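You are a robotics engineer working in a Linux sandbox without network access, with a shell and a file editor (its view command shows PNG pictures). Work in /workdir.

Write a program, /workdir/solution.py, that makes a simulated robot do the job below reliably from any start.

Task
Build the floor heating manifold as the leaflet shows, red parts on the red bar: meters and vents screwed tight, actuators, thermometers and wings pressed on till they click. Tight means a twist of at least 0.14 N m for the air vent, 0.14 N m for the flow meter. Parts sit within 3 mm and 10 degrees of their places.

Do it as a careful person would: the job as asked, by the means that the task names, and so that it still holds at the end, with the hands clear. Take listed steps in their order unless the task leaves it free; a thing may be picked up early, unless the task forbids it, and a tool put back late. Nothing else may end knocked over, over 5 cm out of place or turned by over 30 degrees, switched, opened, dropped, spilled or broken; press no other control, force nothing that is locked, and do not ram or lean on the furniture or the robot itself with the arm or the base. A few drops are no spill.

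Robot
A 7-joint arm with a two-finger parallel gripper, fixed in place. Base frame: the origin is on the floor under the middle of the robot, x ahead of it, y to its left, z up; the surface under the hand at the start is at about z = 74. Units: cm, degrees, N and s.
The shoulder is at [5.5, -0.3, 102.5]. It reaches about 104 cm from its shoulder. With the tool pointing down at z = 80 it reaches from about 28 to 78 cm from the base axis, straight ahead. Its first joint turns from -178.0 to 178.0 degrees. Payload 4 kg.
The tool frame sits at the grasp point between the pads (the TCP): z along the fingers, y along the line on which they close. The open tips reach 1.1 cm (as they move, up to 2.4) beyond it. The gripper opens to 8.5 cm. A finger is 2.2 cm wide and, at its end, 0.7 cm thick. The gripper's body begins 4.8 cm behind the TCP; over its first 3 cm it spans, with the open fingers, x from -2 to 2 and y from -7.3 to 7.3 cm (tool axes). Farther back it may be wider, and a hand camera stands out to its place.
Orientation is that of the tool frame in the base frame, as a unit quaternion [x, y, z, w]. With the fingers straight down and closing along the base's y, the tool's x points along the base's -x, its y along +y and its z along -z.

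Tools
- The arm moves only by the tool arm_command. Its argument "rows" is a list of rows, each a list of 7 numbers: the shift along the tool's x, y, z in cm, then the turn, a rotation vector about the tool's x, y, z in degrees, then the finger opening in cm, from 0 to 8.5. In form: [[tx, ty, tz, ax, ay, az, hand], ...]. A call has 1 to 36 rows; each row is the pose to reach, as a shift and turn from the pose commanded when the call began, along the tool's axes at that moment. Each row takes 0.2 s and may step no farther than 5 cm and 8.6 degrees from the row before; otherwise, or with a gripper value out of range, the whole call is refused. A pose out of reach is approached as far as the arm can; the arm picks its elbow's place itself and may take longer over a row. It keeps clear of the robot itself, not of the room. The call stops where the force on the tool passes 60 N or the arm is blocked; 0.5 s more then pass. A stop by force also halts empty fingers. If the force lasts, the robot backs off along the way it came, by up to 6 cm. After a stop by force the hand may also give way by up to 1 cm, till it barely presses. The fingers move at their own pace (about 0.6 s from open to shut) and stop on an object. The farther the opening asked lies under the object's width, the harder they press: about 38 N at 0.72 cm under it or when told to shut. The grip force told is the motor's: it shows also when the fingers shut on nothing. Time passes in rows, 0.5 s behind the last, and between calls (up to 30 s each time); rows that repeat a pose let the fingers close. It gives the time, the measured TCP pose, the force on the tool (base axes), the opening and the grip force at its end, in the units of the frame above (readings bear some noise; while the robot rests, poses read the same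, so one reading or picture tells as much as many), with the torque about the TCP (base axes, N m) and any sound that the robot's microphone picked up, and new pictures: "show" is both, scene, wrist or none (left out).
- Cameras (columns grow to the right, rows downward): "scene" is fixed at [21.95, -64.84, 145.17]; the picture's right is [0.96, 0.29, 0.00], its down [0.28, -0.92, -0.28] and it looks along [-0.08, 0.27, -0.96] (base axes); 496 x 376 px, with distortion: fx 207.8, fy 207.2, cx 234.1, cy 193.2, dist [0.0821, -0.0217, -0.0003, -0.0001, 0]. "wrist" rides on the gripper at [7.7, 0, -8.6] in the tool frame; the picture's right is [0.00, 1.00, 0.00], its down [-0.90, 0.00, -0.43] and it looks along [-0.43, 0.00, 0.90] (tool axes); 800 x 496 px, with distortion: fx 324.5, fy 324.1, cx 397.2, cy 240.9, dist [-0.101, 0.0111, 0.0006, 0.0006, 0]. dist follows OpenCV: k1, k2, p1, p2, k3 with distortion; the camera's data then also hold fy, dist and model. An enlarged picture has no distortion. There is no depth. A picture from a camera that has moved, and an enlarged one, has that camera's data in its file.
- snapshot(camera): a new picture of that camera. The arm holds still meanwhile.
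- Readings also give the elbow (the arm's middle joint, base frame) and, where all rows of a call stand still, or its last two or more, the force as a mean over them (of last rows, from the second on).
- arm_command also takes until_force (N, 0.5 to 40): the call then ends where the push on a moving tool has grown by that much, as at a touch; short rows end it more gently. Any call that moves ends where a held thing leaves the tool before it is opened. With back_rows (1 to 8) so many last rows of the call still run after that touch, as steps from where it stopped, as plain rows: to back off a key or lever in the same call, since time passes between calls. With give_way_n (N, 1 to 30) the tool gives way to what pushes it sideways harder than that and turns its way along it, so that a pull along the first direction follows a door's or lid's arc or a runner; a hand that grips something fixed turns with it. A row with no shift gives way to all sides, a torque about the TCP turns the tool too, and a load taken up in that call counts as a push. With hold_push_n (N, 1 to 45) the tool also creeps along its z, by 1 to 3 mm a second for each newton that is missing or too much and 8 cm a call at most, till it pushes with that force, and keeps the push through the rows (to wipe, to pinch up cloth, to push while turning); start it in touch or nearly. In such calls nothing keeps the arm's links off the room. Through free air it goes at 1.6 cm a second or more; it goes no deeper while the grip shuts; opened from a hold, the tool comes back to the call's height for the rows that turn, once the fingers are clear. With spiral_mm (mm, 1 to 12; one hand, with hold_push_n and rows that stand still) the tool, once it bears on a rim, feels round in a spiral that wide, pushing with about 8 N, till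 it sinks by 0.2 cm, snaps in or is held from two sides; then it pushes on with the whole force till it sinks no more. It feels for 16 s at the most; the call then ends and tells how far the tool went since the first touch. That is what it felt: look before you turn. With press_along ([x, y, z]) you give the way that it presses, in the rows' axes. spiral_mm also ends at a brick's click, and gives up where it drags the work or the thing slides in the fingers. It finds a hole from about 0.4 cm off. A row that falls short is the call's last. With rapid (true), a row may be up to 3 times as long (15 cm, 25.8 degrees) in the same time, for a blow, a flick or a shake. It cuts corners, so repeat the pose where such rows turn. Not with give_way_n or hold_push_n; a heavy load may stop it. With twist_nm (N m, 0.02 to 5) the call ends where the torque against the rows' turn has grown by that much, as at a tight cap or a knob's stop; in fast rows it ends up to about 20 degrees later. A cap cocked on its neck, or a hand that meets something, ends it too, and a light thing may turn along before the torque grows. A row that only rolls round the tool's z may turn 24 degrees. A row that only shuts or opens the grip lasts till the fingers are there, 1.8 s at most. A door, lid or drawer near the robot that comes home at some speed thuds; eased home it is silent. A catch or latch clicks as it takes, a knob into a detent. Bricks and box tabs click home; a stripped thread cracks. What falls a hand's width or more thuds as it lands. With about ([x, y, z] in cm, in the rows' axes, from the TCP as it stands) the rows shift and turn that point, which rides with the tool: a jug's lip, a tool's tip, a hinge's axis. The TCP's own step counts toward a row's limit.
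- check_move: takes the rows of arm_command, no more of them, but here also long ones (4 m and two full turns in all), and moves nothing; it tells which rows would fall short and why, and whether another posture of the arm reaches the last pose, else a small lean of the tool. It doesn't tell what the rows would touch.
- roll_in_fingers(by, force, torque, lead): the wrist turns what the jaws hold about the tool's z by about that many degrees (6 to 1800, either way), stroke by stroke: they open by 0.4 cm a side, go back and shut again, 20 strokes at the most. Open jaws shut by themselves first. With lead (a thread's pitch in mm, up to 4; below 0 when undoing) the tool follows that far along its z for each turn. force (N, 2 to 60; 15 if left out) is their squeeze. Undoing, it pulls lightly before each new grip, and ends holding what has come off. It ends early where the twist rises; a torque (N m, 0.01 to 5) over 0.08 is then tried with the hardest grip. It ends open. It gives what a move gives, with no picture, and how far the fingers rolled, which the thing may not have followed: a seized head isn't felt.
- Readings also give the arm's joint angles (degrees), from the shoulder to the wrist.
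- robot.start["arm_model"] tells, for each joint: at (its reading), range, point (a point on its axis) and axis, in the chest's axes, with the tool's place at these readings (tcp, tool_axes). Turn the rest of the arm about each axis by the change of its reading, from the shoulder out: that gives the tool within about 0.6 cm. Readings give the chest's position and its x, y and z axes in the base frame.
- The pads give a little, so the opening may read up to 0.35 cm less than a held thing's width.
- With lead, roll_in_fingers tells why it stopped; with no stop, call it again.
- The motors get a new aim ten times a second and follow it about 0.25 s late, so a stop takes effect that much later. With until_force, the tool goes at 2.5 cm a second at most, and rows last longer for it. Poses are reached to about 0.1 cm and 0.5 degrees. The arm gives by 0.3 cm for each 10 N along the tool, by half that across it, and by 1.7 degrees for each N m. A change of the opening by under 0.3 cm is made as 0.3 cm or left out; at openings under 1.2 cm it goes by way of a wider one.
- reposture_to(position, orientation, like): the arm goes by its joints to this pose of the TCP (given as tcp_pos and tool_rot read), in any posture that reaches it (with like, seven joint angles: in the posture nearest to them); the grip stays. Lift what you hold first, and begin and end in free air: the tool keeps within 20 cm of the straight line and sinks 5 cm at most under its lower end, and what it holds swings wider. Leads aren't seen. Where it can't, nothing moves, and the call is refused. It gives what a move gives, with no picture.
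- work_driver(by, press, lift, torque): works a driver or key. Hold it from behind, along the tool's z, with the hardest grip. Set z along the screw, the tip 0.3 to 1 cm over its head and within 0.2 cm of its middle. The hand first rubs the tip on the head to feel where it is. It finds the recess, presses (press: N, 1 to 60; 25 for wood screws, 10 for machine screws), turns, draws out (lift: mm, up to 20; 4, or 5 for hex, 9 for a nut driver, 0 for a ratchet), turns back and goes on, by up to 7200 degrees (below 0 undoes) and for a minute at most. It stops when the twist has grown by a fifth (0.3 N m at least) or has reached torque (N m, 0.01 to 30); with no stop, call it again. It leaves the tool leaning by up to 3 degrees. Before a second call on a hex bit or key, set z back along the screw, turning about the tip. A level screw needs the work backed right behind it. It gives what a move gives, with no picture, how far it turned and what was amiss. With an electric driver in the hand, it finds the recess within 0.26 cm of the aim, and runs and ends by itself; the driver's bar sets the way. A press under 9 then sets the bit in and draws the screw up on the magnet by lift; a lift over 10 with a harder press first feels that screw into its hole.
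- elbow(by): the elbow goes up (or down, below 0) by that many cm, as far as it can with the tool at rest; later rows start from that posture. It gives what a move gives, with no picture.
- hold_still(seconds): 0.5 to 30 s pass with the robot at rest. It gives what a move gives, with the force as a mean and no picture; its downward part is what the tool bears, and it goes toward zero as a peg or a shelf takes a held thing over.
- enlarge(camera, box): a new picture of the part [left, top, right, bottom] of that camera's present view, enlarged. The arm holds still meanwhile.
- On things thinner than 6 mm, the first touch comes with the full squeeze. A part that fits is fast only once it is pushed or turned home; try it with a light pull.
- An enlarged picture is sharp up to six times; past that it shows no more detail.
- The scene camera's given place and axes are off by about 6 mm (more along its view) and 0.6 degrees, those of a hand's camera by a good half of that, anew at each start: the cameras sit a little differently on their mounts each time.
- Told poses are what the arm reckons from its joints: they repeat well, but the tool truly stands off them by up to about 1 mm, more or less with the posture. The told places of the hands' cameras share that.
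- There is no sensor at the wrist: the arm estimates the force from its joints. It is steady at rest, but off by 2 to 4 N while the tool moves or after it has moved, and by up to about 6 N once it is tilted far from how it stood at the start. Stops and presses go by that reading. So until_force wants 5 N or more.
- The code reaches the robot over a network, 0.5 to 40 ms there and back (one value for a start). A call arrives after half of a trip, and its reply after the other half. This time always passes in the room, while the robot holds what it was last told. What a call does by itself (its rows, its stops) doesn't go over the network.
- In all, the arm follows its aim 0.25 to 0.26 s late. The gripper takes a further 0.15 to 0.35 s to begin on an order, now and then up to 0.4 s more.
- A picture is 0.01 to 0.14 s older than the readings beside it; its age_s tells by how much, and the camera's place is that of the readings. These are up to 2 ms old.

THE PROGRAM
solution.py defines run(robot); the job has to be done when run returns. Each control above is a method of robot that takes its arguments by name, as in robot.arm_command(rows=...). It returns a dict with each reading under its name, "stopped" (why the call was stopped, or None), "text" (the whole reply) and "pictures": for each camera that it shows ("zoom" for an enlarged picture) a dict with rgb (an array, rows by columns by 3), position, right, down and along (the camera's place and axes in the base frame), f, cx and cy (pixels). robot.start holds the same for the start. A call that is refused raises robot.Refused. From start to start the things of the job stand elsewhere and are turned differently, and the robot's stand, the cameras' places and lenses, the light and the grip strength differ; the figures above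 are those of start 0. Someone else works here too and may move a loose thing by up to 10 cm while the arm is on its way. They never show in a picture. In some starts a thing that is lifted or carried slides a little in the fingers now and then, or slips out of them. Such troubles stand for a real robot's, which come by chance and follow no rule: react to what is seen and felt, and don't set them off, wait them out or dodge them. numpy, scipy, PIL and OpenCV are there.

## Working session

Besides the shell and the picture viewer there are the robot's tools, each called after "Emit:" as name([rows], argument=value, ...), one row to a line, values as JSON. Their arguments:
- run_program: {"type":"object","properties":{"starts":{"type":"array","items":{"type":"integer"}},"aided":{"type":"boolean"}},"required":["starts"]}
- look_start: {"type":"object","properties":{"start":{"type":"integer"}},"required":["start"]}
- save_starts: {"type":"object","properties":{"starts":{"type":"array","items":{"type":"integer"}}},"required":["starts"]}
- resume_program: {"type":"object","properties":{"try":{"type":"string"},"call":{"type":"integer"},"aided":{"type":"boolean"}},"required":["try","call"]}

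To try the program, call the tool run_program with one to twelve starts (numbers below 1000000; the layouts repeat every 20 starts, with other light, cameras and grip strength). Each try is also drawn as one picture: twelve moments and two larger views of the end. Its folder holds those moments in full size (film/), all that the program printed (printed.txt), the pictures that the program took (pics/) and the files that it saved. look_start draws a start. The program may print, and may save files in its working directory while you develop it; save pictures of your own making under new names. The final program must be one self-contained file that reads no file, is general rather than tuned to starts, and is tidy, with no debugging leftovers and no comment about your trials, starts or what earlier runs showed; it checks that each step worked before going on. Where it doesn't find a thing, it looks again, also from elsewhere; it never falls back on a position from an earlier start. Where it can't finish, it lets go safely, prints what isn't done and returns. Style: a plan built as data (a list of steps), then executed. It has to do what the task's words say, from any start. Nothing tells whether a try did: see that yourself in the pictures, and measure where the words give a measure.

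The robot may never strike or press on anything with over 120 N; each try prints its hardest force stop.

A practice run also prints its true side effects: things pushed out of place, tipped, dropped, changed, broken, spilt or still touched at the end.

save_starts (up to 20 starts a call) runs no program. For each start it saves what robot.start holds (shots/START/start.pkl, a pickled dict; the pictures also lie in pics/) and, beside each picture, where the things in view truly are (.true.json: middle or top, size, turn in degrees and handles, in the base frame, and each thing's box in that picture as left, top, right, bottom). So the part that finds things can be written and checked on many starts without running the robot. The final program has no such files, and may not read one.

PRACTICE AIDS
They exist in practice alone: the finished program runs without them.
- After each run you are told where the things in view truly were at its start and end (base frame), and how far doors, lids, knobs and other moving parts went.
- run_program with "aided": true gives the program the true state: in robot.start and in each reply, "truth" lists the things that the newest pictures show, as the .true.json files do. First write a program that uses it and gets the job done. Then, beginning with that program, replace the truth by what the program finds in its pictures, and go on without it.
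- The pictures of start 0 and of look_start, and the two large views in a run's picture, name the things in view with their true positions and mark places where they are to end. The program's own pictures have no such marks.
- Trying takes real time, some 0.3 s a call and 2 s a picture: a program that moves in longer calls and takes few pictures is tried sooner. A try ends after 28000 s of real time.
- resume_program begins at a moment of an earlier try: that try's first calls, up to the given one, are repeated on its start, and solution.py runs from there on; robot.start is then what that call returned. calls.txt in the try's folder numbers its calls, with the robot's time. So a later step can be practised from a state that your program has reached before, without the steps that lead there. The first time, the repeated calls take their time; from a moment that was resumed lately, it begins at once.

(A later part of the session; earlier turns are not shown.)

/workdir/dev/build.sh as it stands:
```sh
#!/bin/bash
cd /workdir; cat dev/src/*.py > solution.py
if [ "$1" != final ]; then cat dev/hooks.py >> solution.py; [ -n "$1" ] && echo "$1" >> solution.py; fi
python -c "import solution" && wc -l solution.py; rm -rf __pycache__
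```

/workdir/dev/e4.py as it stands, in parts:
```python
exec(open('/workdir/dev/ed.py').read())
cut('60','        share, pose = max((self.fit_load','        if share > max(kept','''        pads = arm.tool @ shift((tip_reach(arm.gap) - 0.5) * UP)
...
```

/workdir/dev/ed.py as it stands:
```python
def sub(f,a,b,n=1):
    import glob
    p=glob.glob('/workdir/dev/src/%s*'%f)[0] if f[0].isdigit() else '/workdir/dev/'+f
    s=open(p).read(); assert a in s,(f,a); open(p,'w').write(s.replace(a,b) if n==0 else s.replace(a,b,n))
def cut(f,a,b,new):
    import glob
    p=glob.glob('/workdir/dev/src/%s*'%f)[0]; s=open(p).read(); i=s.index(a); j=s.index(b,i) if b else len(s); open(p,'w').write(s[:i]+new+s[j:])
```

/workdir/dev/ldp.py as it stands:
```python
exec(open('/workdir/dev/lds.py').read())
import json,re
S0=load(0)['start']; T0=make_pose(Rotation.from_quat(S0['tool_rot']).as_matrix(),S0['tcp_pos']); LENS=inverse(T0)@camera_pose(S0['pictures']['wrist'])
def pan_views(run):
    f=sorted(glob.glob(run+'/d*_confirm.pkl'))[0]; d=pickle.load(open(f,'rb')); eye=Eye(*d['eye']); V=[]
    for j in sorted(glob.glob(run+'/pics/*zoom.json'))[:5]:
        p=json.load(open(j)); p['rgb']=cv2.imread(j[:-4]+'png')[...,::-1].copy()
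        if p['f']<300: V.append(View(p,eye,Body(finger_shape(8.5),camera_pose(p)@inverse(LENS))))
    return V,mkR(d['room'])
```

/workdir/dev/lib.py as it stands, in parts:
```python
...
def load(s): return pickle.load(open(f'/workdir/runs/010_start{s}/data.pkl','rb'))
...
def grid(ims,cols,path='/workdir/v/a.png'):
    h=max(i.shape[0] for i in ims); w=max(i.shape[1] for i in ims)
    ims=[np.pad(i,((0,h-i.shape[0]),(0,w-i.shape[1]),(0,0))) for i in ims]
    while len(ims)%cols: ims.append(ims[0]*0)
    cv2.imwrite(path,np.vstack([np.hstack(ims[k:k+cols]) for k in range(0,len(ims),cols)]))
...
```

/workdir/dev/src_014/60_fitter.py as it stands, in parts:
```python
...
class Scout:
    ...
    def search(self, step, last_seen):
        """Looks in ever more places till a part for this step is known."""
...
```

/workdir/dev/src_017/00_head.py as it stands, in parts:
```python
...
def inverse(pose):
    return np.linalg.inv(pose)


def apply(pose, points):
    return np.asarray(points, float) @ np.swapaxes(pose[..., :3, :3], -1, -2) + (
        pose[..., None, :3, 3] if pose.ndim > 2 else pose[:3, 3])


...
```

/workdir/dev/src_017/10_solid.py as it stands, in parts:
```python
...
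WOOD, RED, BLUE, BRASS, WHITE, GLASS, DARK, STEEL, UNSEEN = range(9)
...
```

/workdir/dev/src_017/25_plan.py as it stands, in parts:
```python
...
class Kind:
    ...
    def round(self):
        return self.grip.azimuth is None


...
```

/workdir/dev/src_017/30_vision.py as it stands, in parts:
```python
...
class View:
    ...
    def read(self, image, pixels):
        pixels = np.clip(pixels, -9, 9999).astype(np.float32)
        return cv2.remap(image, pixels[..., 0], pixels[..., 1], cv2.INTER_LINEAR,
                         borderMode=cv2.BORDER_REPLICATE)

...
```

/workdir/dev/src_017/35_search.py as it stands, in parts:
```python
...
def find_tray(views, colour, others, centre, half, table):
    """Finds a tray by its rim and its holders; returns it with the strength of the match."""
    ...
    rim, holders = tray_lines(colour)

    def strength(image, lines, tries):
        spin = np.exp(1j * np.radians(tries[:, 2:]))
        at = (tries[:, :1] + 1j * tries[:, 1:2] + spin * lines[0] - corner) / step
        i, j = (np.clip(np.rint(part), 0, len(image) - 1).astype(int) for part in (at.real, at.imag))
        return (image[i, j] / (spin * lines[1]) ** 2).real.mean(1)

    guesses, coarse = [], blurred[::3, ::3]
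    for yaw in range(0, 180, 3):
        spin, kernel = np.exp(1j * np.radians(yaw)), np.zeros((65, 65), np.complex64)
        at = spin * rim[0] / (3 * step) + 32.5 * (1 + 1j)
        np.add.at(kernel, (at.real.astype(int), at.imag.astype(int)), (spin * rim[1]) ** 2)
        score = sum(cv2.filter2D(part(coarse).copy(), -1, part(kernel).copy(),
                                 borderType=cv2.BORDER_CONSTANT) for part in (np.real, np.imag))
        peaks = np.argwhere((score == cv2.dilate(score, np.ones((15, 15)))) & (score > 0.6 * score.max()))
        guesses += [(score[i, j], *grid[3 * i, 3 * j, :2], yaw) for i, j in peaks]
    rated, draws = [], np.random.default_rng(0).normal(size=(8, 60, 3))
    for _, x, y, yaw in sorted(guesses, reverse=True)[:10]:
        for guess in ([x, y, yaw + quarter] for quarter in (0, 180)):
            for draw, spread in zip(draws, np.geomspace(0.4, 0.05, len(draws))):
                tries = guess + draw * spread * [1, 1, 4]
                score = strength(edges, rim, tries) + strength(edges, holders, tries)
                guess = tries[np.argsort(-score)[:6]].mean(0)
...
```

```bash
cd /workdir; cat dev/src/45_relief.py
```

```text
# ---------------------------------------------------------------------------------------------
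# Free space and grasps. The hand always comes and leaves straight from above.
# ---------------------------------------------------------------------------------------------

class Relief:
    """The heights of the things on a floor, as seen from above."""
    STEP = 0.125

    def __init__(self, points, floor):
        self.corner = points[:, :2].min(0) - 10
        cells = ((points[:, :2] - self.corner) / self.STEP).astype(int)
        self.heights = np.full((cells.max(0) + 84) // 4 * 4, floor, np.float32)
        np.maximum.at(self.heights, tuple(cells.T), points[:, 2].astype(np.float32))
        self.widened = {}

    def top(self, points, margin):
        """The highest thing within the margin of each point's plumb line."""
        pool = 1 if margin < 1 else 4
        if margin not in self.widened:
            pooled = self.heights.reshape(len(self.heights) // pool, pool, -1, pool).max((1, 3))
            self.widened[margin] = cv2.dilate(pooled, disc(round(margin / self.STEP / pool)))
        heights = self.widened[margin]
        i, j = (np.clip((points[..., k] - self.corner[k]) / (self.STEP * pool), 0, size - 1).astype(np.int32)
                for k, size in enumerate(heights.shape))
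        return heights[i, j]

    def headroom(self, poses, points, margin):
        """For each pose: how far these points of the hand could still sink."""
        room = np.zeros(len(poses))
        for start in range(0, len(poses), 200):
            placed = apply(poses[start:start + 200], points)
            room[start:start + 200] = (placed[..., 2] - self.top(placed, margin)).min(1)
        return room

    def grade(self, poses, width, opening):
        """How freely the hand fits at each pose: from 0 (not at all) to 4."""
        grades, alive = np.zeros(len(poses), int), np.arange(len(poses))
        pads, links, body = hand_points(opening)
        closing = shift((tip_reach(width) - tip_reach(opening)) * UP)
        for margins in CLEARANCES:
            for points, (beside, below) in zip((apply(closing, pads), links, body), margins):
                alive = alive[self.headroom(poses[alive], points, beside) > below]
            grades[alive] += 1
        return grades


SPARES = ((1.6, 0.0), (0.8, 0.3))
CLEARANCES = (((0.0, -0.12), (0.125, 0.0), (0.5, 0.3)),
              ((0.125, -0.06), (0.25, 0.2), (1.0, 0.6)),
              ((0.25, -0.06), (0.5, 0.5), (1.5, 1.0)),
              ((0.5, -0.06), (1.0, 1.0), (2.5, 2.0)))


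@lru_cache(maxsize=64)
def hand_points(opening):
    """Points on the pads, on the links and on the body of the hand, in the tool frame."""
    return [np.vstack([piece.skin(step) for piece in pieces])
            for pieces, step in zip((*finger_pieces(opening), HAND_BODY), (0.45, 1.0, 1.8))]


def surface(bodies):
    return np.vstack([apply(body.pose, body.shape.skin) for body in bodies])


@dataclass(eq=False)
class Grasp:
    """The tool's pose in a part's frame, the part's width there, and the opening to come with."""
    pose: np.ndarray
    width: float
    opening: float
    cost: float


def pad_hold(poses, width, contacts):
    """How well the pads cover the points of contact, for tool poses in the part's frame."""
    x, _, z = np.moveaxis(apply(inverse(poses), contacts), -1, 0)
    inset = np.minimum(1.1 - np.abs(x), tip_reach(width) - z)
    return np.minimum(inset.max(1), 0.6) + 0.3 * np.clip(inset / 0.3, 0, 1).mean(1)


def make_grasps(frames, width, contacts, slides):
    """Grasps about frames whose origin lies between the pads, with their costs.

    A slide tells how far the pads' middle lies beside that origin, and their tips beyond it.
    """
    slides = shift([[offset, 0, depth - tip_reach(width)] for offset, depth in slides])
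    poses = (frames.reshape(-1, 1, 4, 4) @ slides).reshape(-1, 4, 4)
    holds = np.min([pad_hold(poses, width, side) for side in contacts], 0)
    costs = 8 * (0.9 - holds) + 25 * np.maximum(0.55 - holds, 0)
    return [Grasp(pose, width, min(width + spare, 8.5), cost + extra)
            for pose, cost in zip(poses[holds > 0.2], costs[holds > 0.2]) for spare, extra in SPARES]


def contact_lines(grip):
    """Points that the pads must cover: along the axis of a round part, else on its two sides."""
    axis = np.linspace(grip.low, grip.high, 9)[:, None] * UP
    sides = [0 * UP] if grip.azimuth is None else [level(grip.azimuth + side) for side in (90, -90)]
    return np.array([axis + grip.width / 2 * side for side in sides])


def top_grasps(kind):
    """Grasps along the part's axis, by which it can be mounted."""
    grip = kind.grip
    frames = turn(UP, np.arange(0, 360, 10 if kind.round else 180)) @ shift(kind.tip * UP) @ FLIP
    slides = [(0, -rise) for rise in (0, 0.3, 0.55) if kind.tip + rise < grip.high - 0.25]
    return make_grasps(frames, grip.width, contact_lines(grip), slides)


def side_grasps(part, pitches):
    """Grasps across the part's axis, with the hand pitched against that axis by these angles."""
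    grip = part.kind.side_grip or part.kind.grip
    contacts = contact_lines(grip)
    azimuths = heading(part.pose[2, :3]) + np.array([0, 180, 12, -12, 192, 168])
    if part.kind.round:
        azimuths = np.arange(0, 360, 30) if part.tilt < 20 else azimuths
        slides = product((0, 0.5, -0.5), (0.3, 0.6))
    else:
        fitting = azimuths[np.abs(wrap(azimuths - grip.azimuth, 180)) < 14]
        azimuths = fitting[:2] if len(fitting) else grip.azimuth + np.array([0, 180])
        slides = [(side * (1.1 - depth), depth) for side in (0, 1, -1) for depth in np.geomspace(0.14, 0.6, 8)]
    anchors = contacts[contacts[:, 4].dot(part.pose[2, :3]).argmin(), [4, 2, 6] if grip.high - grip.low > 1 else [4]]
    frames = (shift(anchors)[:, None, None] @ turn(UP, azimuths)[:, None] @ turn(EY, pitches) @ FLIP).reshape(-1, 4, 4)
    frames = frames[angle_between((part.pose @ frames)[:, :3, 2], -UP) < 68]
    middles = apply(inverse(frames), contacts.mean((0, 1))[None])[:, 0]
    return make_grasps(frames @ shift(middles * EY), grip.width, contacts, slides)


def pinches(part, leans):
    """Grasps on any two facing sides of a part, however it lies.

    The hand leans as listed: by an angle, and to a side that is counted from outward.
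    """
    cell, grasps = 0.15, []
    points, outward = apply(part.pose, part.shape.skin) - part.centre, heading(part.centre)
    for (lean, side), yaw in product(leans, range(0, 180, 12)):
        frame = hand_down(outward + side, lean) @ turn(UP, yaw)
        x, y, z = (points @ frame[:3, :3]).T
        corner = np.array([x.min() - 0.6, z.min() - 0.6])
        cells = ((np.c_[x, z] - corner) / cell).astype(int)
        sides = np.full((2, *cells.max(0) + 5), -9.0)
        for face, sign in zip(sides, (1, -1)):
            np.maximum.at(face, tuple(cells.T), sign * y)
        swept = np.maximum.accumulate(sides, 2)
        faces = maximum_filter(swept, (1, 15, 1))
        facing = np.maximum.accumulate(maximum_filter(sides[0], 5) + sides[1], 1)
        facing = np.minimum(maximum_filter(facing, (11, 1)), maximum_filter(swept, (1, 11, 1)).sum(0))
        width = faces.sum(0)
        slack = [np.clip(width - np.roll(facing, by, 1), 0, 0.4) for by in (2, 4)]
        firm = (slack[0] < 0.1) & (width > 0.4) & (width < 7.4)
        for i, k in np.argwhere(firm & (np.cumsum(firm, 1) <= 5)):
            if i % 3 == 0:
                across, depth = corner + cell * np.array([i + 0.5, k + 1])
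                middle, size = (faces[0, i, k] - faces[1, i, k]) / 2, round(width[i, k] * 5) / 5
                pose = (inverse(part.pose) @ shift(part.centre) @ frame
                        @ shift([across, middle, depth - tip_reach(size)]))
                cost = 20 * slack[0][i, k] + 6 * slack[1][i, k] + 0.6 * abs(across)
                grasps += [Grasp(pose @ half, size, min(size + spare, 8.5), cost + extra)
                           for half in turn(UP, [0, 180]) for spare, extra in SPARES]
    return grasps


def stance(kind, top, tilt):
    """A part's pose over the origin at this tilt, rolled so that its side `top` is up."""
    up = np.sin(np.radians(tilt)) * level(heading(top)) + np.cos(np.radians(tilt)) * UP
    return rested(Part(kind.shape, shift(-kind.shape.centre), kind), up, 0).pose


def over_origin(part):
    """A part's pose, turned as it is, on a floor through the origin."""
    return raised(shift(-part.centre) @ part.pose, part.centre[2] - foot(part))


def next_tilt(part):
    """The tilt to turn a part to: upright, but onto its side first if it is upside down."""
    return part.kind.lying if part.tilt > 116 else 0


def grade_grasps(relief, poses, grasps):
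    """The relief's grades for grasps, each at its own pose."""
    grades = np.zeros(len(grasps), int)
    sizes = np.array([(grasp.width, grasp.opening) for grasp in grasps]).reshape(-1, 2)
    for size in np.unique(sizes, axis=0):
        some = (sizes == size).all(1)
        grades[some] = relief.grade(poses[some], *size)
    return grades


@dataclass(eq=False)
class Move:
    """A grasp, and the pose in which it is to leave the part."""
    part: Part
    grasp: Grasp
    goal: np.ndarray
    cost: float


class Planner:
    """Finds moves for one part among all that stands around it."""
    GRADE_COSTS = np.array([np.inf, 14.0, 4.0, 1.5, 0.0])

    def __init__(self, kinematics, room, part):
        self.kinematics, self.room, self.part = kinematics, room, part
        self.without, self.around = room.relief(without=part), room.relief()

    @staticmethod
    def lean_costs(poses):
        return 10 * np.abs(poses[:, 2, 1]) + (angle_between(poses[:, :3, 2], -UP) / 45) ** 2

    def tool_costs(self, relief, poses, grasps, sweep=0):
        """What it costs to have the hand at these poses; infinite where it cannot be."""
        grades = grade_grasps(relief, poses, grasps)
        for roll in np.linspace(-sweep, sweep, 6) if sweep else ():
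            grades = np.minimum(grades, grade_grasps(relief, poses @ turn(UP, roll), grasps))
        costs = self.GRADE_COSTS[grades] + [grasp.cost for grasp in grasps]
        costs += self.lean_costs(poses)
        order, reach = np.argsort(costs)[:np.isfinite(costs).sum()], np.full(len(poses), np.inf)
        for batch in (order[start:start + 200] for start in range(0, len(order), 200)):
            reach[batch] = self.kinematics.postures(poses[batch], relief, HOVER, sweep)[1]
            if np.isfinite(reach).sum() > 100:
                break
        return costs + reach

    def picks(self, part, relief, grasps):
        """The grasps that are free at this part, cheapest first, with their full costs."""
        if not grasps:
            return []
        poses = part.pose @ np.array([grasp.pose for grasp in grasps])
        costs = self.tool_costs(relief, poses, grasps)
        costs += sum(4 * near(poses, failed, 0.8, 20) for failed in self.room.failed_grips)
        return [replace(grasps[i], cost=costs[i]) for i in np.argsort(costs) if np.isfinite(costs[i])]

    def mount(self, step):
        """The best move from standing upright to the step's seat, or None."""
        part, seat = self.part, step.seat(self.room.manifold)
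        picks = self.picks(part, self.around, top_grasps(part.kind))
        yaws = step.turns or range(0, 360, 15)
        if not step.turns:
            picks = first_of_each(picks, lambda grasp: round(grasp.pose[2, 3], 2))
        moves = [Move(part, grasp, seat @ turn(UP, yaw), 0) for grasp in picks for yaw in yaws]
        return self.cheapest(moves, self.without, step.sweep)

    def cheapest(self, moves, relief, sweep=0):
        """Rates where these moves end; returns the best, or None."""
        if not moves:
            return None
        spare = ROLL_RELEASE if sweep else RELEASE
        grasps = [replace(move.grasp, opening=move.grasp.width + spare) for move in moves]
        poses = np.array([move.goal @ move.grasp.pose for move in moves])
        costs = self.tool_costs(relief, poses, grasps, sweep) + [move.cost for move in moves]
        return replace(moves[costs.argmin()], cost=costs.min()) if np.isfinite(costs.min()) else None

    def turning_grasps(self, part, tilt):
        """Side grasps with which the part could be brought to this tilt on a bare floor."""
        change = part.tilt - tilt
        pitches = tilt + (np.arange(30, 71, 5) if change > 70 else np.arange(0, 51, 10))
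        grasps = side_grasps(part, np.unique(np.r_[pitches, -pitches]))
        bare = Relief(part.shape.skin if not tilt else np.zeros((1, 3)), 0)
        poses = np.array([(stance(part.kind, -grasp.pose[:3, 2], tilt) if tilt else np.eye(4)) @ grasp.pose
                          for grasp in grasps]).reshape(-1, 4, 4)
        costs = 0.5 * self.GRADE_COSTS[grade_grasps(bare, poses, grasps)] + self.lean_costs(poses)
        return [replace(grasp, cost=grasp.cost + cost) for grasp, cost in zip(grasps, costs) if cost < np.inf]

    @cached_property
    def spots(self):
        return self.room.free_spots(self.without, self.part)

    def set_downs(self, grasp, attitude):
        """Moves that leave the part in this attitude, turned any way, where there is room for it."""
        moves = [Move(self.part, grasp, shift(spot) @ turn(UP, yaw) @ attitude, cost)
                 for spot, cost in self.spots for yaw in range(0, 360, 20)]
        goals = np.array([move.goal for move in moves]).reshape(-1, 4, 4)
        room = self.without.headroom(goals, self.part.shape.skin[::9], 0.5)
        return [move for move, above in zip(moves, room) if above > -0.1]

    def turn_up(self):
        """The best move that sets the part upright (on its side, if upside down), or None."""
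        kind, tilt = self.part.kind, next_tilt(self.part)
        picks = self.picks(self.part, self.around, self.turning_grasps(self.part, tilt))
        return self.cheapest([move for grasp in first_of_each(picks, lambda g: round(g.pose[2, 0], 2))[:4]
                              for move in self.set_downs(grasp, stance(kind, -grasp.pose[:3, 2], tilt))],
                             self.without)

    def lay_aside(self):
        """The best move that lays the part, as it lies, where it can be turned up from, or None."""
        part, kind = self.part, self.part.kind
        lying = rested(Part(kind.shape, shift(-part.centre) @ part.pose, kind), nearest_rest(part), 0)
        as_it_is = over_origin(part)
        later = top_grasps(kind) if lying.tilt < 1 else self.turning_grasps(lying, next_tilt(lying))
        poses = lying.pose @ np.array([grasp.pose for grasp in later]).reshape(-1, 4, 4)
        costs = (self.GRADE_COSTS[grade_grasps(Relief(surface([lying]), 0), poses, later)]
                 + [grasp.cost for grasp in later] + self.lean_costs(poses))
        later = first_of_each([later[i] for i in np.argsort(costs) if costs[i] < np.inf],
                              lambda grasp: round(grasp.pose[2, 0], 2))[:3]
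        picks = self.picks(part, self.around, pinches(part, [(0, 0), (12, 0), (24, 0)]))
        if not picks or picks[0].cost > 10:
            more = pinches(part, [*product((15, 32), range(45, 360, 45)), (36, 0)])
            picks = sorted(picks + self.picks(part, self.around, more), key=lambda grasp: grasp.cost)
        for grasp in first_of_each(picks, lambda grasp: grasp.width)[:3] if later else ():
            moves = self.set_downs(grasp, as_it_is)
            landed = np.array([move.goal for move in moves]).reshape(-1, 4, 4) @ inverse(as_it_is) @ lying.pose
            then = np.min([self.tool_costs(self.without, landed @ next_grasp.pose, [next_grasp] * len(moves))
                           for next_grasp in later], 0)
            moves = [replace(move, cost=move.cost + cost) for move, cost in zip(moves, then)]
            if move := self.cheapest(moves, self.without):
                return move
        return None

    def next_move(self, step):
        """The move that brings the part nearest to its seat, or None."""
        if self.part.tilt < 8 and (move := self.mount(step)):
            return move
        turning = self.turn_up()
        aside = None if turning and turning.cost < 12 else self.lay_aside()
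        extras = ((turning, 20), (aside, 26 + 2 * step.moves))
        moves = [replace(move, cost=move.cost + extra) for move, extra in extras if move]
        return min(moves, key=lambda move: move.cost, default=None)


HOVER, RELEASE, ROLL_RELEASE = 6.0, 1.0, 1.3


def first_of_each(items, key):
    firsts = {}
    for item in items:
        firsts.setdefault(key(item), item)
    return list(firsts.values())


class Room:
    """What is known about the things on the table."""

    def __init__(self, table):
        self.table, self.manifold, self.leaflet = table, None, None
        self.trays, self.loose, self.mounted, self.rag = {}, [], [], np.zeros((0, 3))
        self.failed_grips, self.last_seen = [], []

    def solids(self, without=None):
        """The things whose shapes and poses are known."""
        things = [self.manifold, self.leaflet, *self.trays.values(), *self.mounted, *self.loose]
        return [thing for thing in things if thing is not None and thing is not without]

    def move_manifold(self, pose):
        motion = pose @ inverse(self.manifold.pose)
        for body in (self.manifold, *self.mounted):
            body.pose = motion @ body.pose

    def relief(self, without=None):
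        """Everything that the hand has to keep clear of, the robot's own column included."""
        column = ground_grid((0, 0), 13, 0.5, 110).reshape(-1, 3)
        rag = (self.rag[:, None] + ground_grid((0, 0), 0.4, 0.2, 2).reshape(-1, 3)).reshape(-1, 3)
        return Relief(np.vstack([column[np.hypot(*column[:, :2].T) < 13], rag,
                                 *[surface([thing]) for thing in self.solids(without)]]), self.table)

    def free_spots(self, relief, part):
        """A few bare spots within easy reach, best in a tray and near the part, with their costs."""
        corners = np.vstack([apply(thing.pose, thing.shape.hull)[:, :2] for thing in
                             (self.manifold, self.leaflet, *self.trays.values())]).astype(np.float32)
        known = cv2.convexHull(corners)
        spots = ground_grid((0, 0), 70, 0.7, 0).reshape(-1, 3)
        spots = spots[np.abs(np.linalg.norm(spots, axis=1) - 54) < 15]
        spots[:, 2] = relief.top(spots, 0.125)
        in_tray = np.abs(spots[:, 2] - self.table - TRAY_FLOOR) < 0.1
        free = ((in_tray | (spots[:, 2] < self.table + 0.1)) & (relief.top(spots, 2.0) < spots[:, 2] + 0.1)
                & (relief.top(spots, 4.0) < spots[:, 2] + 1.0))
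        free[free] = [cv2.pointPolygonTest(known, tuple(spot[:2]), True) > 3 for spot in spots[free]]
        spots, in_tray = spots[free], in_tray[free]
        costs = 0.05 * np.linalg.norm(spots - part.centre, axis=1) + 3 * ~in_tray + sum(
            0.6 * (relief.top(spots, margin) > spots[:, 2] + height)
            for margin, height in ((2.5, 0.1), (3.0, 0.1), (4.0, 0.1), (7.0, 1.0)))
        chosen = []
        while len(chosen) < 8 and len(spots):
            chosen.append((spots[costs.argmin()], costs.min()))
            apart = np.linalg.norm(spots - chosen[-1][0], axis=1) > 5
            spots, costs = spots[apart], costs[apart]
        return chosen
```

```bash
cd /workdir; cat dev/src/30_vision.py; cat dev/lds.py
```

```text
# ---------------------------------------------------------------------------------------------
# Pictures: colour evidence, outline fitting and searching
# ---------------------------------------------------------------------------------------------

def ramp(x, zero, one):
    return np.clip((x - zero) / (one - zero), 0, 1)


def tones(rgb):
    """Logarithmic redness, yellowness and brightness of each pixel."""
    r, g, b = np.moveaxis(np.log(cv2.GaussianBlur(rgb.astype(np.float32), (0, 0), 0.7) + 8), -1, 0)
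    return r - g, g - b, np.maximum(r, g)


def table_tint(views):
    """The commonest wood-like redness and yellowness: the table's, in the present light."""
    us, vs = np.arange(0.0, 0.34, 0.01), np.arange(0.14, 0.46, 0.01)
    counts = sum(np.histogram2d(*[tone.ravel() for tone in tones(view.rgb)[:2]], [us, vs])[0]
                 for view in views)
    i, j = np.unravel_index(gaussian_filter(counts, 1.5).argmax(), counts.shape)
    return us[i] + 0.005, vs[j] + 0.005


def camera_pose(picture):
    axes = np.array([picture["right"], picture["down"], picture["along"]]).T
    return make_pose(Rotation.from_matrix(axes).as_matrix(), picture["position"])


class View:
    """An enlarged picture with its camera; `eye` holds the corrections that all views share."""

    def __init__(self, picture, eye, fingers):
        self.rgb, self.told, self.eye, self.fingers = picture["rgb"], camera_pose(picture), eye, fingers
        self.focal, self.middle = picture["f"], np.array([picture["cx"], picture["cy"]])
        self.size = np.array(self.rgb.shape[1::-1])

    @property
    def pose(self):
        return self.told @ self.eye.mount

    @property
    def origin(self):
        return self.pose[:3, 3]

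    def pixels(self, seen):
        """Pixel places of points given in the camera's frame."""
        return self.middle + self.focal * seen[..., :2] / np.maximum(seen[..., 2:], 1e-3)

    def project(self, points):
        return self.pixels(apply(inverse(self.pose), points))

    def rays(self, pixels):
        flat = (pixels - self.middle) / self.focal
        return unit(np.c_[flat, np.ones(len(flat))] @ self.pose[:3, :3].T)

    def within(self, pixels, border=2):
        return ((pixels >= border) & (pixels <= self.size - 1 - border)).all(-1)

    def shows(self, point, border):
        """Whether a point lies well inside the picture, and not behind the fingers."""
        hidden = cast([self.fingers], self.origin, unit(point - self.origin)[None])[2][0] == 0
        return self.within(self.project(point), border) and not hidden

    def read(self, image, pixels):
        pixels = np.clip(pixels, -9, 9999).astype(np.float32)
        return cv2.remap(image, pixels[..., 0], pixels[..., 1], cv2.INTER_LINEAR,
                         borderMode=cv2.BORDER_REPLICATE)

    def balanced(self):
        u, v, light = tones(self.rgb)
        return u - self.eye.tint[0], v - self.eye.tint[1], light - np.percentile(light[::4, ::4], 65)

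    @cached_property
    def votes(self):
        """For each colour and pixel: from -100 (surely not) to 100 (surely that colour)."""
        u, v, light = self.balanced()
        red = np.minimum(ramp(u - v, 0.3, 0.6), ramp(v, 0.1, 0.0))
        blue = ramp(-u - v, 0.6, 0.95)
        brass = np.minimum(ramp(v - 1.2 * u, 0.06, 0.22), ramp(v, 0.02, 0.16))
        dark = np.minimum(ramp(light, -0.5, -0.9), 1 - np.maximum(np.maximum(red, blue), brass))
        grey = np.minimum(ramp(v, -0.06, -0.16), 1 - blue)
        white = np.minimum(np.minimum(ramp(v, -0.08, -0.2), 1 - np.maximum(red, blue)), 1 - dark)
        wood = 1 - np.max([red, blue, brass, dark, grey], 0)
        glare = np.minimum(ramp(light, -0.15, 0.05), np.maximum(white, ramp(v - u, 0.06, 0.16)))
        burnt = ramp(cv2.blur(self.rgb[..., :2].min(-1), (3, 3)).astype(np.float32), 232, 244)
        brass = np.max([brass, 0.56 * glare, 0.51 * burnt], 0)
        shares = [wood, red, blue, brass, white, np.maximum(grey, 0.6 * dark), np.maximum(dark, 0.4 * grey),
                  0.42 + 0.14 * grey]
        votes = np.zeros((UNSEEN + 1, *u.shape), np.int8)
        votes[:UNSEEN, 1:-1, 1:-1] = 200 * np.array(shares)[:, 1:-1, 1:-1] - 100
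        votes[:, self.covered([self.fingers], 0.15)] = 0
        return votes

    def covered(self, bodies, margin=0.0):
        """The pixels that these bodies cover, their wooden pieces left out."""
        mask = np.zeros(self.rgb.shape[:2], np.uint8)
        for body in bodies:
            into_view = inverse(self.pose) @ body.pose
            for piece, points in zip(body.shape.pieces, body.shape.hulls):
                seen = apply(into_view, points)
                seen = seen[seen[:, 2] > 2]
                if len(seen) > 2 and piece.colour != WOOD:
                    rim = cv2.convexHull(np.clip(self.pixels(seen), -9000, 9000).round().astype(np.int32))
                    cv2.fillConvexPoly(mask, rim, 1)
                    width = 2 * margin * self.focal / np.median(seen[:, 2])
                    cv2.polylines(mask, [rim], True, 1, int(np.clip(width, 1, 99)))
        return mask > 0


@dataclass
class Eye:
    """What is learnt about the hand camera: its true seat on the hand and the light's tint."""
    mount: np.ndarray
    tint: tuple = (0.16, 0.28)


class Outline:
    """The visible colour borders of some bodies in a view, and the picture's edges near them."""
    SAMPLES = 49

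    def __init__(self, view, bodies, others, reach, step=None):
        self.view = view
        scene = [*bodies, *others, view.fingers]
        points, tangents = [], []
        for body in bodies:
            eye = apply(inverse(body.pose), view.origin)
            for piece in body.shape.pieces:
                for line, along in piece.lines(eye, step or body.shape.grain):
                    points.append(apply(body.pose, line))
                    tangents.append(along @ body.pose[:3, :3].T)
        points, tangents = np.vstack(points), np.vstack(tangents)
        pixels = view.project(points)
        shown = view.within(pixels, 5)
        points, tangents, pixels = points[shown], tangents[shown], pixels[shown]
        depth = np.linalg.norm(points - view.origin, axis=1)
        run = view.project(points + 0.01 * tangents) - pixels
        normals = unit(run) @ [[0, 1], [-1, 0]]
        scale = view.focal / depth
        aside = 0.05 * scale[:, None] * normals
        far, colour, _ = cast(scene, view.origin,
                              view.rays(np.vstack([pixels, pixels - aside, pixels + aside])))
        far, (_, before, after) = far[:len(points)], colour.reshape(3, -1)
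        keep = ((far > depth - 0.08) & (before != after) & (np.maximum(before, after) < UNSEEN)
                & (np.linalg.norm(run, axis=1) > 0.003 * scale))
        self.points, self.pixels, self.normals = points[keep], pixels[keep], normals[keep]
        self.scale, self.colours = scale[keep], (before[keep], after[keep])
        span = max(reach * np.median(self.scale), 4.0) if keep.any() else 4.0
        self.offsets = np.linspace(-span, span, self.SAMPLES)
        self.strength = self.edge_strength() if keep.any() else np.zeros((0, self.SAMPLES))

    def edge_strength(self):
        """Along each normal: how sharply the colour changes, the more if in the expected way."""
        view, pitch = self.view, self.offsets[1] - self.offsets[0]
        line = self.pixels[:, None] + self.offsets[:, None] * self.normals[:, None]
        along = 1.2 * self.normals[:, None, ::-1] * [1, -1]
        image = view.rgb.astype(np.float32)
        colour = sum(view.read(image, line + k * along) for k in (-1, 0, 1)) / 3
        blur = max(0.8 / pitch, 0.7)
        change = np.linalg.norm(gaussian_filter1d(colour, blur, 1, order=1, mode="nearest"), axis=2)
        change *= max(1.3 / pitch, 1.0) / (np.median(colour, (1, 2))[:, None] + 40)

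        def votes(colours, side):
            at = line + side * max(2.0, pitch) * self.normals[:, None]
            x, y = np.moveaxis(np.clip(at.round(), 0, view.size - 1).astype(int), -1, 0)
            return view.votes[colours[:, None], y, x] / 200

        before, after = self.colours
        expected = np.maximum(votes(before, -1) - votes(before, 1), votes(after, 1) - votes(after, -1))
        return change * (0.3 + 0.7 * gaussian_filter1d(np.clip(expected, 0, 1), 2 * blur, 1))

    def misses(self, motion, mount):
        """How far, in pixels along the normals, the moved borders lie from where they were."""
        seen = apply(inverse(self.view.pose @ mount) @ motion, self.points)
        return ((self.view.pixels(seen) - self.pixels) * self.normals).sum(1)

    def edges(self, expected, width):
        """The best edge near each expected offset, and its weight."""
        rows = np.arange(len(expected))
        peaks = np.zeros_like(self.strength)
        middle = self.strength[:, 1:-1]
        peaks[:, 1:-1] = middle * ((middle >= self.strength[:, :-2]) & (middle > self.strength[:, 2:]))
        peaks = peaks / (peaks + 0.12) * np.exp(-0.5 * ((self.offsets - expected[:, None]) / width) ** 2)
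        best = np.clip(peaks.argmax(1), 1, self.SAMPLES - 2)
        a, b, c = (self.strength[rows, best + k] for k in (-1, 0, 1))
        between = np.clip(0.5 * (a - c) / (a - 2 * b + c - 1e-9), -0.5, 0.5)
        weight = ramp(b, 0.008, 0.05) * (peaks[rows, best] > 0)
        return self.offsets[best] + between * (self.offsets[1] - self.offsets[0]), weight


def match(outlines, move, spread, prior=None):
    """The parameters for which `move` (a motion and a camera shift) lays outlines on their edges.

    Returns them with the share of the outline that has found an edge.
    """
    spread = np.asarray(spread, float)
    prior = np.zeros(len(spread)) if prior is None else prior
    outlines = [outline for outline in outlines if len(outline.points)]
    if not outlines:
        return prior, 0.0

    def misses(x):
        return np.concatenate([outline.misses(*move(x)) for outline in outlines])

    x = np.zeros(len(spread))
    slope = np.array([misses(1e-3 * row) for row in np.eye(len(x))]).T / 1e-3
    scale = np.concatenate([outline.scale for outline in outlines])
    span = np.concatenate([np.full(len(outline.points), outline.offsets[-1]) for outline in outlines])
    ends = np.cumsum([len(outline.points) for outline in outlines])[:-1]
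    noise = np.hypot(0.5, 0.012 * scale)
    for share in (0.7, 0.5, 0.35, 0.25, 0.18, 0.12, 0.12):
        now, width = misses(x), np.maximum(share * span, 2 * noise)
        found = [outline.edges(part, wide[:, None])
                 for outline, part, wide in zip(outlines, np.split(now, ends), np.split(width, ends))]
        wanted, sure = (np.concatenate(column) for column in zip(*found))
        step = np.zeros(len(x))
        for _ in range(3):
            left = wanted - now - slope @ step
            weight = 0.2 * sure / noise ** 2 / (1 + (left / (0.5 * width)) ** 2) ** 2
            step = np.linalg.solve(slope.T @ (slope * weight[:, None]) + np.diag(spread ** -2),
                                   slope.T @ (weight * (wanted - now)) + (prior - x) / spread ** 2)
        x += step
    return x, float(np.mean((sure > 0.3) & (np.abs(left) < 2.5 * noise)))


FREE = np.array([1.0, 1.0, 1.0, 15.0, 15.0, 15.0])
LEVEL = np.array([1.0, 1.0, 0.01, 0.01, 0.01, 5.0])


def fit(views, bodies, others=(), spread=FREE, reaches=(0.4, 0.15), axes=np.eye(3), step=None):
    """Moves the bodies, as one, onto their edges; returns the share of outline that matched.

    `spread` tells how far they may be off: shifts along, and turns about, the given axes.
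    """
    frame = make_pose(axes, bodies[0].centre)
    total, share = np.zeros(6), 0.0

    def move(x):
        return frame @ twist(total + x) @ inverse(frame @ twist(total)), np.eye(4)

    for reach in reaches:
        outlines = [Outline(view, bodies, others, reach, step) for view in views]
        x, share = match(outlines, move, spread, -total)
        motion = move(x)[0]
        total = total + x
        for body in bodies:
            body.pose = motion @ body.pose
    return share


def support(views, votes, shape, poses, step):
    """For like poses of a shape: the votes for its colours, and the most that there could be."""
    poses = poses.reshape(-1, 4, 4)
    got, most = np.zeros((2, len(poses)))
    for view, ballot in zip(views, votes):
        into_view = (inverse(view.pose) @ poses).astype(np.float32)
        centres = into_view[:, :3, :3] @ shape.centre + into_view[:, :3, 3]
        toward = -unit((centres[:, None] @ into_view[:, :3, :3])[:, 0])
        points, colours, form = shape.sprite(toward.mean(0), step)
        x, y, z = np.moveaxis(into_view[:, :3, :3] @ points.T + into_view[:, :3, 3:], 1, 0)
        z = np.float32(view.focal) / np.maximum(z, 1)
        x = np.clip(x * z + np.float32(view.middle[0] + 0.5), 0, view.size[0] - 1).astype(np.int32)
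        y = np.clip(y * z + np.float32(view.middle[1] + 0.5), 0, view.size[1] - 1).astype(np.int32)
        cast_votes = ballot[colours, y, x]
        area = np.sqrt((toward @ form * toward).sum(1)) * (view.focal / np.maximum(centres[:, 2], 1)) ** 2
        got += area * cast_votes.sum(1) / 100
        most += area * np.count_nonzero(cast_votes, axis=1)
    return got, most


def settle(views, votes, body, spread, step, table=None, rounds=8):
    """Moves a body to where its colours get the most votes; returns them and their share."""
    draws = np.random.default_rng(0).normal(size=(rounds, 80, 6))
    draws[:, 0] = 0
    scatter = np.diag(np.square(spread) + 1e-9)
    for draw in draws:
        frame, x = shift(body.centre), draw @ np.linalg.cholesky(scatter).T
        poses = frame @ twist(x) @ inverse(frame) @ body.pose
        score, most = support(views, votes, body.shape, poses, step)
        if table is not None:
            foot = (poses[:, 2, :3] @ body.shape.hull.T).min(1) + poses[:, 2, 3] - table
            score = score - 0.3 * most * np.maximum(np.maximum(-foot, foot - 1.5), 0)
        best = x[np.argsort(-score)[:10]]
        body.pose = frame @ twist(best.mean(0)) @ inverse(frame) @ body.pose
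        scatter = 0.35 * scatter + 0.65 * best.T @ best / len(best)
    score, most = support(views, votes, body.shape, body.pose, step)
    return score[0], score[0] / max(most[0], 1)


def votes_without(views, bodies, margin=0.2):
    """The views' votes, with none cast where these bodies show."""
    return [np.where(view.covered(bodies, margin), np.int8(0), view.votes) for view in views]


def calibrate(views, manifold, table, doubt):
    """Finds the camera's true seat, and the manifold's pose, from several views of it."""
    eye, start = views[0].eye, manifold.pose
    marks = np.array([(x, y, 7.7) for x in (FIRST_PORT, 0, END_PORT) for y in (-BAR, BAR)])
    seen = []
    for view in views:
        alone = Body(MANIFOLD, start)
        settle([view], [view.votes], alone, [0.7, 0.7, 0.7, 0.5, 0.5, 2], 0.4)
        fit([view], [alone], spread=[1, 1, 1, 1, 1, 2], step=0.4)
        seen.append(view.project(apply(alone.pose, marks)))
    spread = np.array([2, 2, doubt, 5, 0.5, 0.5, 0.8, 0.6, 0.6, 0.6])

    def move(x):
        frame = shift(manifold.centre)
        return frame @ twist(np.r_[x[:3], 0, 0, x[3]]) @ inverse(frame), twist(x[4:])

    def prior():
        return np.r_[0, 0, table - manifold.pose[2, 3], 0, -untwist(eye.mount)]

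    def adopt(x):
        motion, seat = move(x)
        manifold.pose, eye.mount = motion @ manifold.pose, eye.mount @ seat

    def misses(x):
        motion, seat = move(x)
        return np.concatenate([(x - prior()) / spread] + [
            (view.pixels(apply(inverse(view.pose @ seat) @ motion @ start, marks)) - pixels).ravel()
            for view, pixels in zip(views, seen)])

    adopt(least_squares(misses, np.zeros(10), loss="soft_l1").x)
    for reach in (0.25, 0.12):
        x, share = match([Outline(view, [manifold], [], reach) for view in views], move, spread, prior())
        adopt(x)
    return share


exec(open('/workdir/dev/lib.py').read())
def mkR(r):
    room=Room(r['table']); room.manifold=Body(MANIFOLD,r['manifold']); room.leaflet=Body(LEAFLET,r['leaflet']); room.trays={c:Body(TRAY[c],p) for c,p in r['trays'].items()}; room.rag=r['rag']
    room.loose=[Part(KINDS[n].shape,p,KINDS[n]) for n,p in r['loose']]; room.mounted=[Part(KINDS[n].shape,p,KINDS[n]) for n,p in r['mounted']]; return room
def gets(f):
    d=pickle.load(open(f,'rb')); V=[]
    for v in d['views']:
        T=v['told']; pic=dict(rgb=cv2.imdecode(v['jpg'],1),right=T[:3,0],down=T[:3,1],along=T[:3,2],position=T[:3,3],f=v['f'],cx=v['mid'][0],cy=v['mid'][1])
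        V.append(View(pic,Eye(*v['eye']),Body(finger_shape(v['gap']),v['tool'])))
    return d,V,mkR(d['room']),mkR(d['after'])
KIN=Kinematics(load(0)['start'])
```

```bash
cd /workdir; grep -n -E "FORCED|TROUBLE|SURVEY|TRUE|SEAT None" runs/018_start26/log.txt | cut -c1-220 | head -30; ls runs/018_start26/*survey.pkl
```

```text
22:  33   86 SURVEY [11.27 60.13 74.73] (25, 1) 9 [('vent', 8, 50, 90), ('ther', -4, 62, 0), ('wing', 27, 65, 101), ('mete', 10, 73, 97), ('mete', 23, 74, 97), ('mete', 19, 61, 97), ('ring', 1, 57, 0), ('ring', 10, 58, 0
26:  39  108 SURVEY [57.29 14.21 74.73] (25, 2) 18 [('vent', 72, 23, 90), ('actu', 57, 25, 0), ('actu', 68, 14, 0), ('actu', 63, 19, 0), ('ther', 47, 17, 0), ('wing', 60, 5, 101), ('inse', 55, 19, 0), ('inse', 64, 31, 0)
403: 377 1054 FORCED 1 [36.8  43.27 87.2 ]
406: 379 1060 TROUBLE in travel : the part slipped out
412: 385 1065 SEAT None 1 best 0.4 0.37 err [ 0.08  0.25 -0.44] tilt 0/69 yaw 163/155.0
416: 391 1081 SEAT None 3 best 0.53 0.5 err [ 0.13  0.25 -0.45] tilt 0/69 yaw 163/155.0
417: 391 1081 TROUBLE in make_fast : the part is not on its seat
423: 399 1094   TRUE [([50.8, 24.0, 76.0], 0), ([36.7, 43.0, 82.8], 69), ([54.6, 18.5, 76.0], 0)]
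424: 399 1094 SURVEY [36.79 43.28 87.19] (18,) 11 [('vent', 8, 50, 90), ('wing', 27, 65, 101), ('actu', 57, 25, 0), ('ther', 47, 17, 0), ('inse', 51, 24, 0)]
428: 405 1107   TRUE [([50.8, 24.0, 76.0], 0), ([36.7, 43.0, 82.8], 69), ([54.6, 18.5, 76.0], 0)]
429: 405 1107 SURVEY [64.16 30.82 75.46] (18,) 11 [('actu', 68, 14, 0), ('ther', 47, 17, 0), ('wing', 60, 5, 101), ('vent', 72, 24, 90), ('actu', 63, 19, 0), ('actu', 57, 25, 0), ('inse', 51, 24, 0), ('inse', 55, 18, 0)]
452: 426 1151 SEAT None 1 best 0.16 0.14 err [5.51 5.16 6.06] tilt 0/90 yaw -121/-175.0
456: 432 1163 SEAT None 3 best 0.3 0.21 err [5.51 5.19 6.06] tilt 0/90 yaw -121/-175.0
457: 432 1163 TROUBLE in make_fast : the part is not on its seat
463: 440 1178   TRUE [([50.8, 24.0, 76.0], 0), ([31.0, 37.8, 76.3], 90), ([43.6, 50.4, 75.2], 90)]
464: 440 1178 SURVEY [36.91 43.74 82.09] (18,) 12 [('vent', 8, 50, 90), ('wing', 27, 65, 101), ('ther', 47, 17, 0), ('actu', 57, 25, 0), ('inse', 51, 24, 0), ('inse', 44, 50, 90), ('inse', 31, 38, 89)]
655: 607 1458 TROUBLE in travel : the part slipped out
662: 616 1473   TRUE [([14.4, 53.8, 77.4], 0), ([72.0, 23.5, 75.6], 90)]
663: 616 1473 SURVEY [17.06 50.53 85.41] (18,) 9 [('ther', -4, 62, 0), ('vent', 14, 54, 0), ('wing', 27, 65, 101)]
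runs/018_start26/d0399_survey.pkl
runs/018_start26/d0405_survey.pkl
runs/018_start26/d0440_survey.pkl
runs/018_start26/d0616_survey.pkl
```

```bash
cd /workdir; cat > dev/t40.py <<'E'
exec(open('/workdir/dev/lds.py').read())
import re
for run in sorted(glob.glob('runs/01[478]_start*')):
    L=open(run+'/log.txt').read().split('\n')
    fs=sorted(glob.glob(run+'/d*_confirm.pkl'))
    M=pickle.load(open(fs[0],'rb'))['room']['manifold']
    forced=-9; step=''; t0=0
    for i,l in enumerate(L):
        if 'FORCED' in l: forced=i
        if ' STEP ' in l: step=l[15:30]
        if ' NOTE ' in l: t0=float(l.split()[1])
        if 'slipped out' in l and 'TROUBLE' in l and i-forced>6:
            m=re.search(r'\[(-?[\d.]+), (-?[\d.]+), (-?[\d.]+)\]',L[i-1] if '  .' in L[i-1] else L[i-2])
            p=apply(inverse(M),np.array([float(x) for x in m.groups()]))
            print(run[5:],step,'dt %.0f'%(float(l.split()[1])-t0),p.round(1),'OVER' if abs(p[1])<7 and -20<p[0]<14 else '')
E
python dev/t40.py
```

```text
014_start6 valve insert at dt 1104 [-32.7  -1.7   6.3] 
014_start6 air vent at 10. dt 1318 [10.6 -5.2 16.8] OVER
017_start12 flow meter at 5 dt 1 [ -9.6 -40.9   5. ] 
017_start12 actuator at 5 c dt 11 [-17.4  28.6  25.9] 
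017_start19 flow meter at 5 dt 1 [-4.8  1.3  6.8] OVER
017_start19 flow meter at 5 dt 14 [-45.3  -2.1   6. ] 
017_start3 flow meter at 5 dt 1 [-7.9 -0.7  6.1] OVER
017_start4 actuator at -5  dt 5 [16.7 24.1 16.6] 
017_start4 actuator at -5  dt 2 [17.8 24.7 14.4] 
017_start4 actuator at 0 c dt 2 [ 7.  31.8 11.7] 
017_start4 red wing at -16 dt 14 [-20.1 -28.4  17.5] 
018_start23 actuator at 5 c dt 5 [33.5  1.2 15.7] 
018_start23 blue wing at -1 dt 9 [34.6 -6.7 12.7] 
018_start26 air vent at 10. dt 3 [-23.5  -4.7  14.1] 
018_start29 flow meter at - dt 2 [-47.7   6.8  11.6] 
018_start29 flow meter at - dt 3 [-44.3  -0.3  11.8] 
018_start29 flow meter at 0 dt 3 [-34.1  -3.6  11.7] 
018_start29 air vent at 10. dt 3 [-23.2  -3.1  14.5] 
018_start34 air vent at 10. dt 13 [37.1 -7.6 12.1] 
018_start36 flow meter at - dt 3 [-30.3   7.7  17.7] 
018_start36 flow meter at - dt 14 [-30.   -0.6   8.6] 
018_start36 flow meter at 0 dt 1 [-32.5   6.9   6.3] 
018_start36 flow meter at 0 dt 6 [-30.   -1.6  10.7] 
018_start36 flow meter at 0 dt 2 [-27.3  -2.4  10.4] 
018_start36 flow meter at 5 dt 2 [-27.6   1.5  10.2] 
018_start36 actuator at -5  dt 3 [36.   6.9 14. ] 
```

```bash
cd /workdir; cp -r dev/src dev/src_018; cat > /tmp/e.py <<'E'
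exec(open('/workdir/dev/ed.py').read())
sub('35','''    guesses, coarse = [], blurred[::3, ::3]
''','''    guesses, coarse = [], blurred[::3, ::3]
    free = np.all([np.linalg.norm((grid[::3, ::3] - thing.centre)[..., :2], axis=-1) > 17 for thing in others], 0)
''')
sub('35','''        score = sum(cv2.filter2D(part(coarse).copy(), -1, part(kernel).copy(),
                                 borderType=cv2.BORDER_CONSTANT) for part in (np.real, np.imag))
''','''        score = free * sum(cv2.filter2D(part(coarse).copy(), -1, part(kernel).copy(),
                                        borderType=cv2.BORDER_CONSTANT) for part in (np.real, np.imag))
''')
E
python /tmp/e.py; dev/build.sh; cat dev/lib.py | head -20; cat > dev/t35.py <<'E'
exec(open('/workdir/dev/ldp.py').read())
for run in sorted(glob.glob('runs/01[478]_start*'))[int(sys.argv[1])::2]:
    V,R=pan_views(run); o=[R.manifold,R.leaflet]; out=[]
    for c in (RED,BLUE):
        b,s=find_tray(V,c,o,R.manifold.centre,48,R.table); o.append(b)
        out+=[round(s,2),round(float(np.linalg.norm(b.centre-R.trays[c].centre)),1), apply(inverse(R.manifold.pose),b.centre)[:2].round()]
    print(run[5:],*out,flush=True)
E
python dev/t35.py 0 > /tmp/a0 2>&1 & python dev/t35.py 1 > /tmp/a1 2>&1; wait; cat /tmp/a0 /tmp/a1
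```

```text
2397 solution.py
import os,glob,sys,time,pickle
os.environ['OMP_NUM_THREADS']=os.environ['OPENBLAS_NUM_THREADS']='1'
for _f in sorted(glob.glob('/workdir/dev/src/*.py')): exec(compile(open(_f).read(),_f,'exec'))
np.set_printoptions(precision=2,suppress=True,linewidth=200)
STARTS=[0,1,2,4,6,7,9,12,13,14,16,18]
def load(s): return pickle.load(open(f'/workdir/runs/010_start{s}/data.pkl','rb'))
def mkview(d,eye): return View(d['pic'],eye,Body(finger_shape(round(min(d.get('gap',8.5),8.5),1)),d['tool'] if 'tool' in d else make_pose(Rotation.from_quat(d['rot']).as_matrix(),d['tcp']) ))
def draw(view,bodies,others=(),zoom=1,each=True,im=None,step=None):
    im=cv2.resize(view.rgb[...,::-1],None,fx=zoom,fy=zoom,interpolation=cv2.INTER_CUBIC) if im is None else im
    o=Outline(view,list(bodies),list(others),0.2,step)
    for p in o.pixels: cv2.circle(im,tuple((((p+.5)*zoom-.5)*8).round().astype(int).tolist()),8,(0,255,0),-1,cv2.LINE_AA,3)
    return im
def grid(ims,cols,path='/workdir/v/a.png'):
    h=max(i.shape[0] for i in ims); w=max(i.shape[1] for i in ims)
    ims=[np.pad(i,((0,h-i.shape[0]),(0,w-i.shape[1]),(0,0))) for i in ims]
    while len(ims)%cols: ims.append(ims[0]*0)
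    cv2.imwrite(path,np.vstack([np.hstack(ims[k:k+cols]) for k in range(0,len(ims),cols)]))
def ortho(view,o,ex,ey,xr,yr,s=40,g=1):
    X,Y=np.meshgrid(np.arange(xr[0],xr[1],1/s),np.arange(yr[1],yr[0],-1/s))
    im=view.read(view.rgb[...,::-1].copy(),view.project(o+X[...,None]*ex+Y[...,None]*ey)); ov=im.copy()
014_start0 0.59 0.0 [-35.  -5.] 0.53 0.1 [30. -6.]
014_start14 0.56 0.1 [-35.  -7.] 0.56 0.0 [30. -2.]
014_start18 0.55 0.1 [29. -1.] 0.46 0.0 [-36.  -3.]
014_start6 0.61 0.0 [-34.  -2.] 0.58 0.1 [31. -0.]
017_start1 0.6 0.1 [-9. 35.] 0.54 0.1 [ -4. -31.]
017_start11 0.53 0.0 [-35.  -1.] 0.55 0.0 [30. -7.]
017_start15 0.64 0.0 [-35.  -2.] 0.59 0.1 [30.  2.]
017_start19 0.65 0.0 [-35.  -3.] 0.55 0.1 [30. -2.]
017_start4 0.6 0.1 [-18. -27.] 0.51 0.1 [17. 28.]
017_start7 0.54 0.0 [ -4. -30.] 0.5 0.0 [ 8. 34.]
018_start20 0.55 0.0 [-35.  -5.] 0.48 0.1 [30. -6.]
018_start22 0.62 0.1 [  0. -29.] 0.56 0.0 [ 4. 35.]
018_start26 0.62 0.1 [-34.  -2.] 0.56 0.1 [31. -0.]
018_start32 0.69 0.1 [  4. -29.] 0.56 0.0 [-5. 36.]
018_start34 0.55 0.1 [-35.  -7.] 0.55 0.1 [30. -2.]
018_start38 0.58 0.1 [29. -2.] 0.49 0.1 [-36.  -3.]
014_start13 0.61 0.2 [  4. -35.] 0.59 0.2 [-5. 30.]
014_start16 0.57 0.1 [-35.  -2.] 0.5 0.1 [30. -3.]
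014_start2 0.62 0.2 [  0. -29.] 0.55 0.2 [ 4. 35.]
014_start9 0.61 0.1 [-37.  -1.] 0.51 0.0 [30.  2.]
017_start10 0.56 0.1 [  3. -28.] 0.45 0.1 [-6. 36.]
017_start12 0.66 0.1 [  4. -29.] 0.52 0.2 [-5. 36.]
017_start17 0.59 0.1 [-3. 31.] 0.48 0.1 [ -8. -34.]
017_start3 0.52 0.0 [-35.  -2.] 0.54 0.1 [30. -2.]
017_start5 0.62 0.1 [-34.  -2.] 0.5 0.1 [31. -4.]
017_start8 0.64 0.0 [-36.  -8.] 0.52 0.1 [30. -2.]
018_start21 0.61 0.1 [-9. 35.] 0.54 65.6 [ -4. -31.]
018_start23 0.52 0.2 [-35.  -2.] 0.51 0.0 [30. -2.]
018_start29 0.6 0.1 [-37.  -1.] 0.52 0.0 [29.  2.]
018_start33 0.61 0.0 [  4. -35.] 0.6 0.1 [-5. 30.]
018_start36 0.65 0.0 [-35.  -1.] 0.55 0.0 [30. -3.]
018_start39 0.65 0.0 [-35.  -3.] 0.54 0.0 [30. -3.]
```

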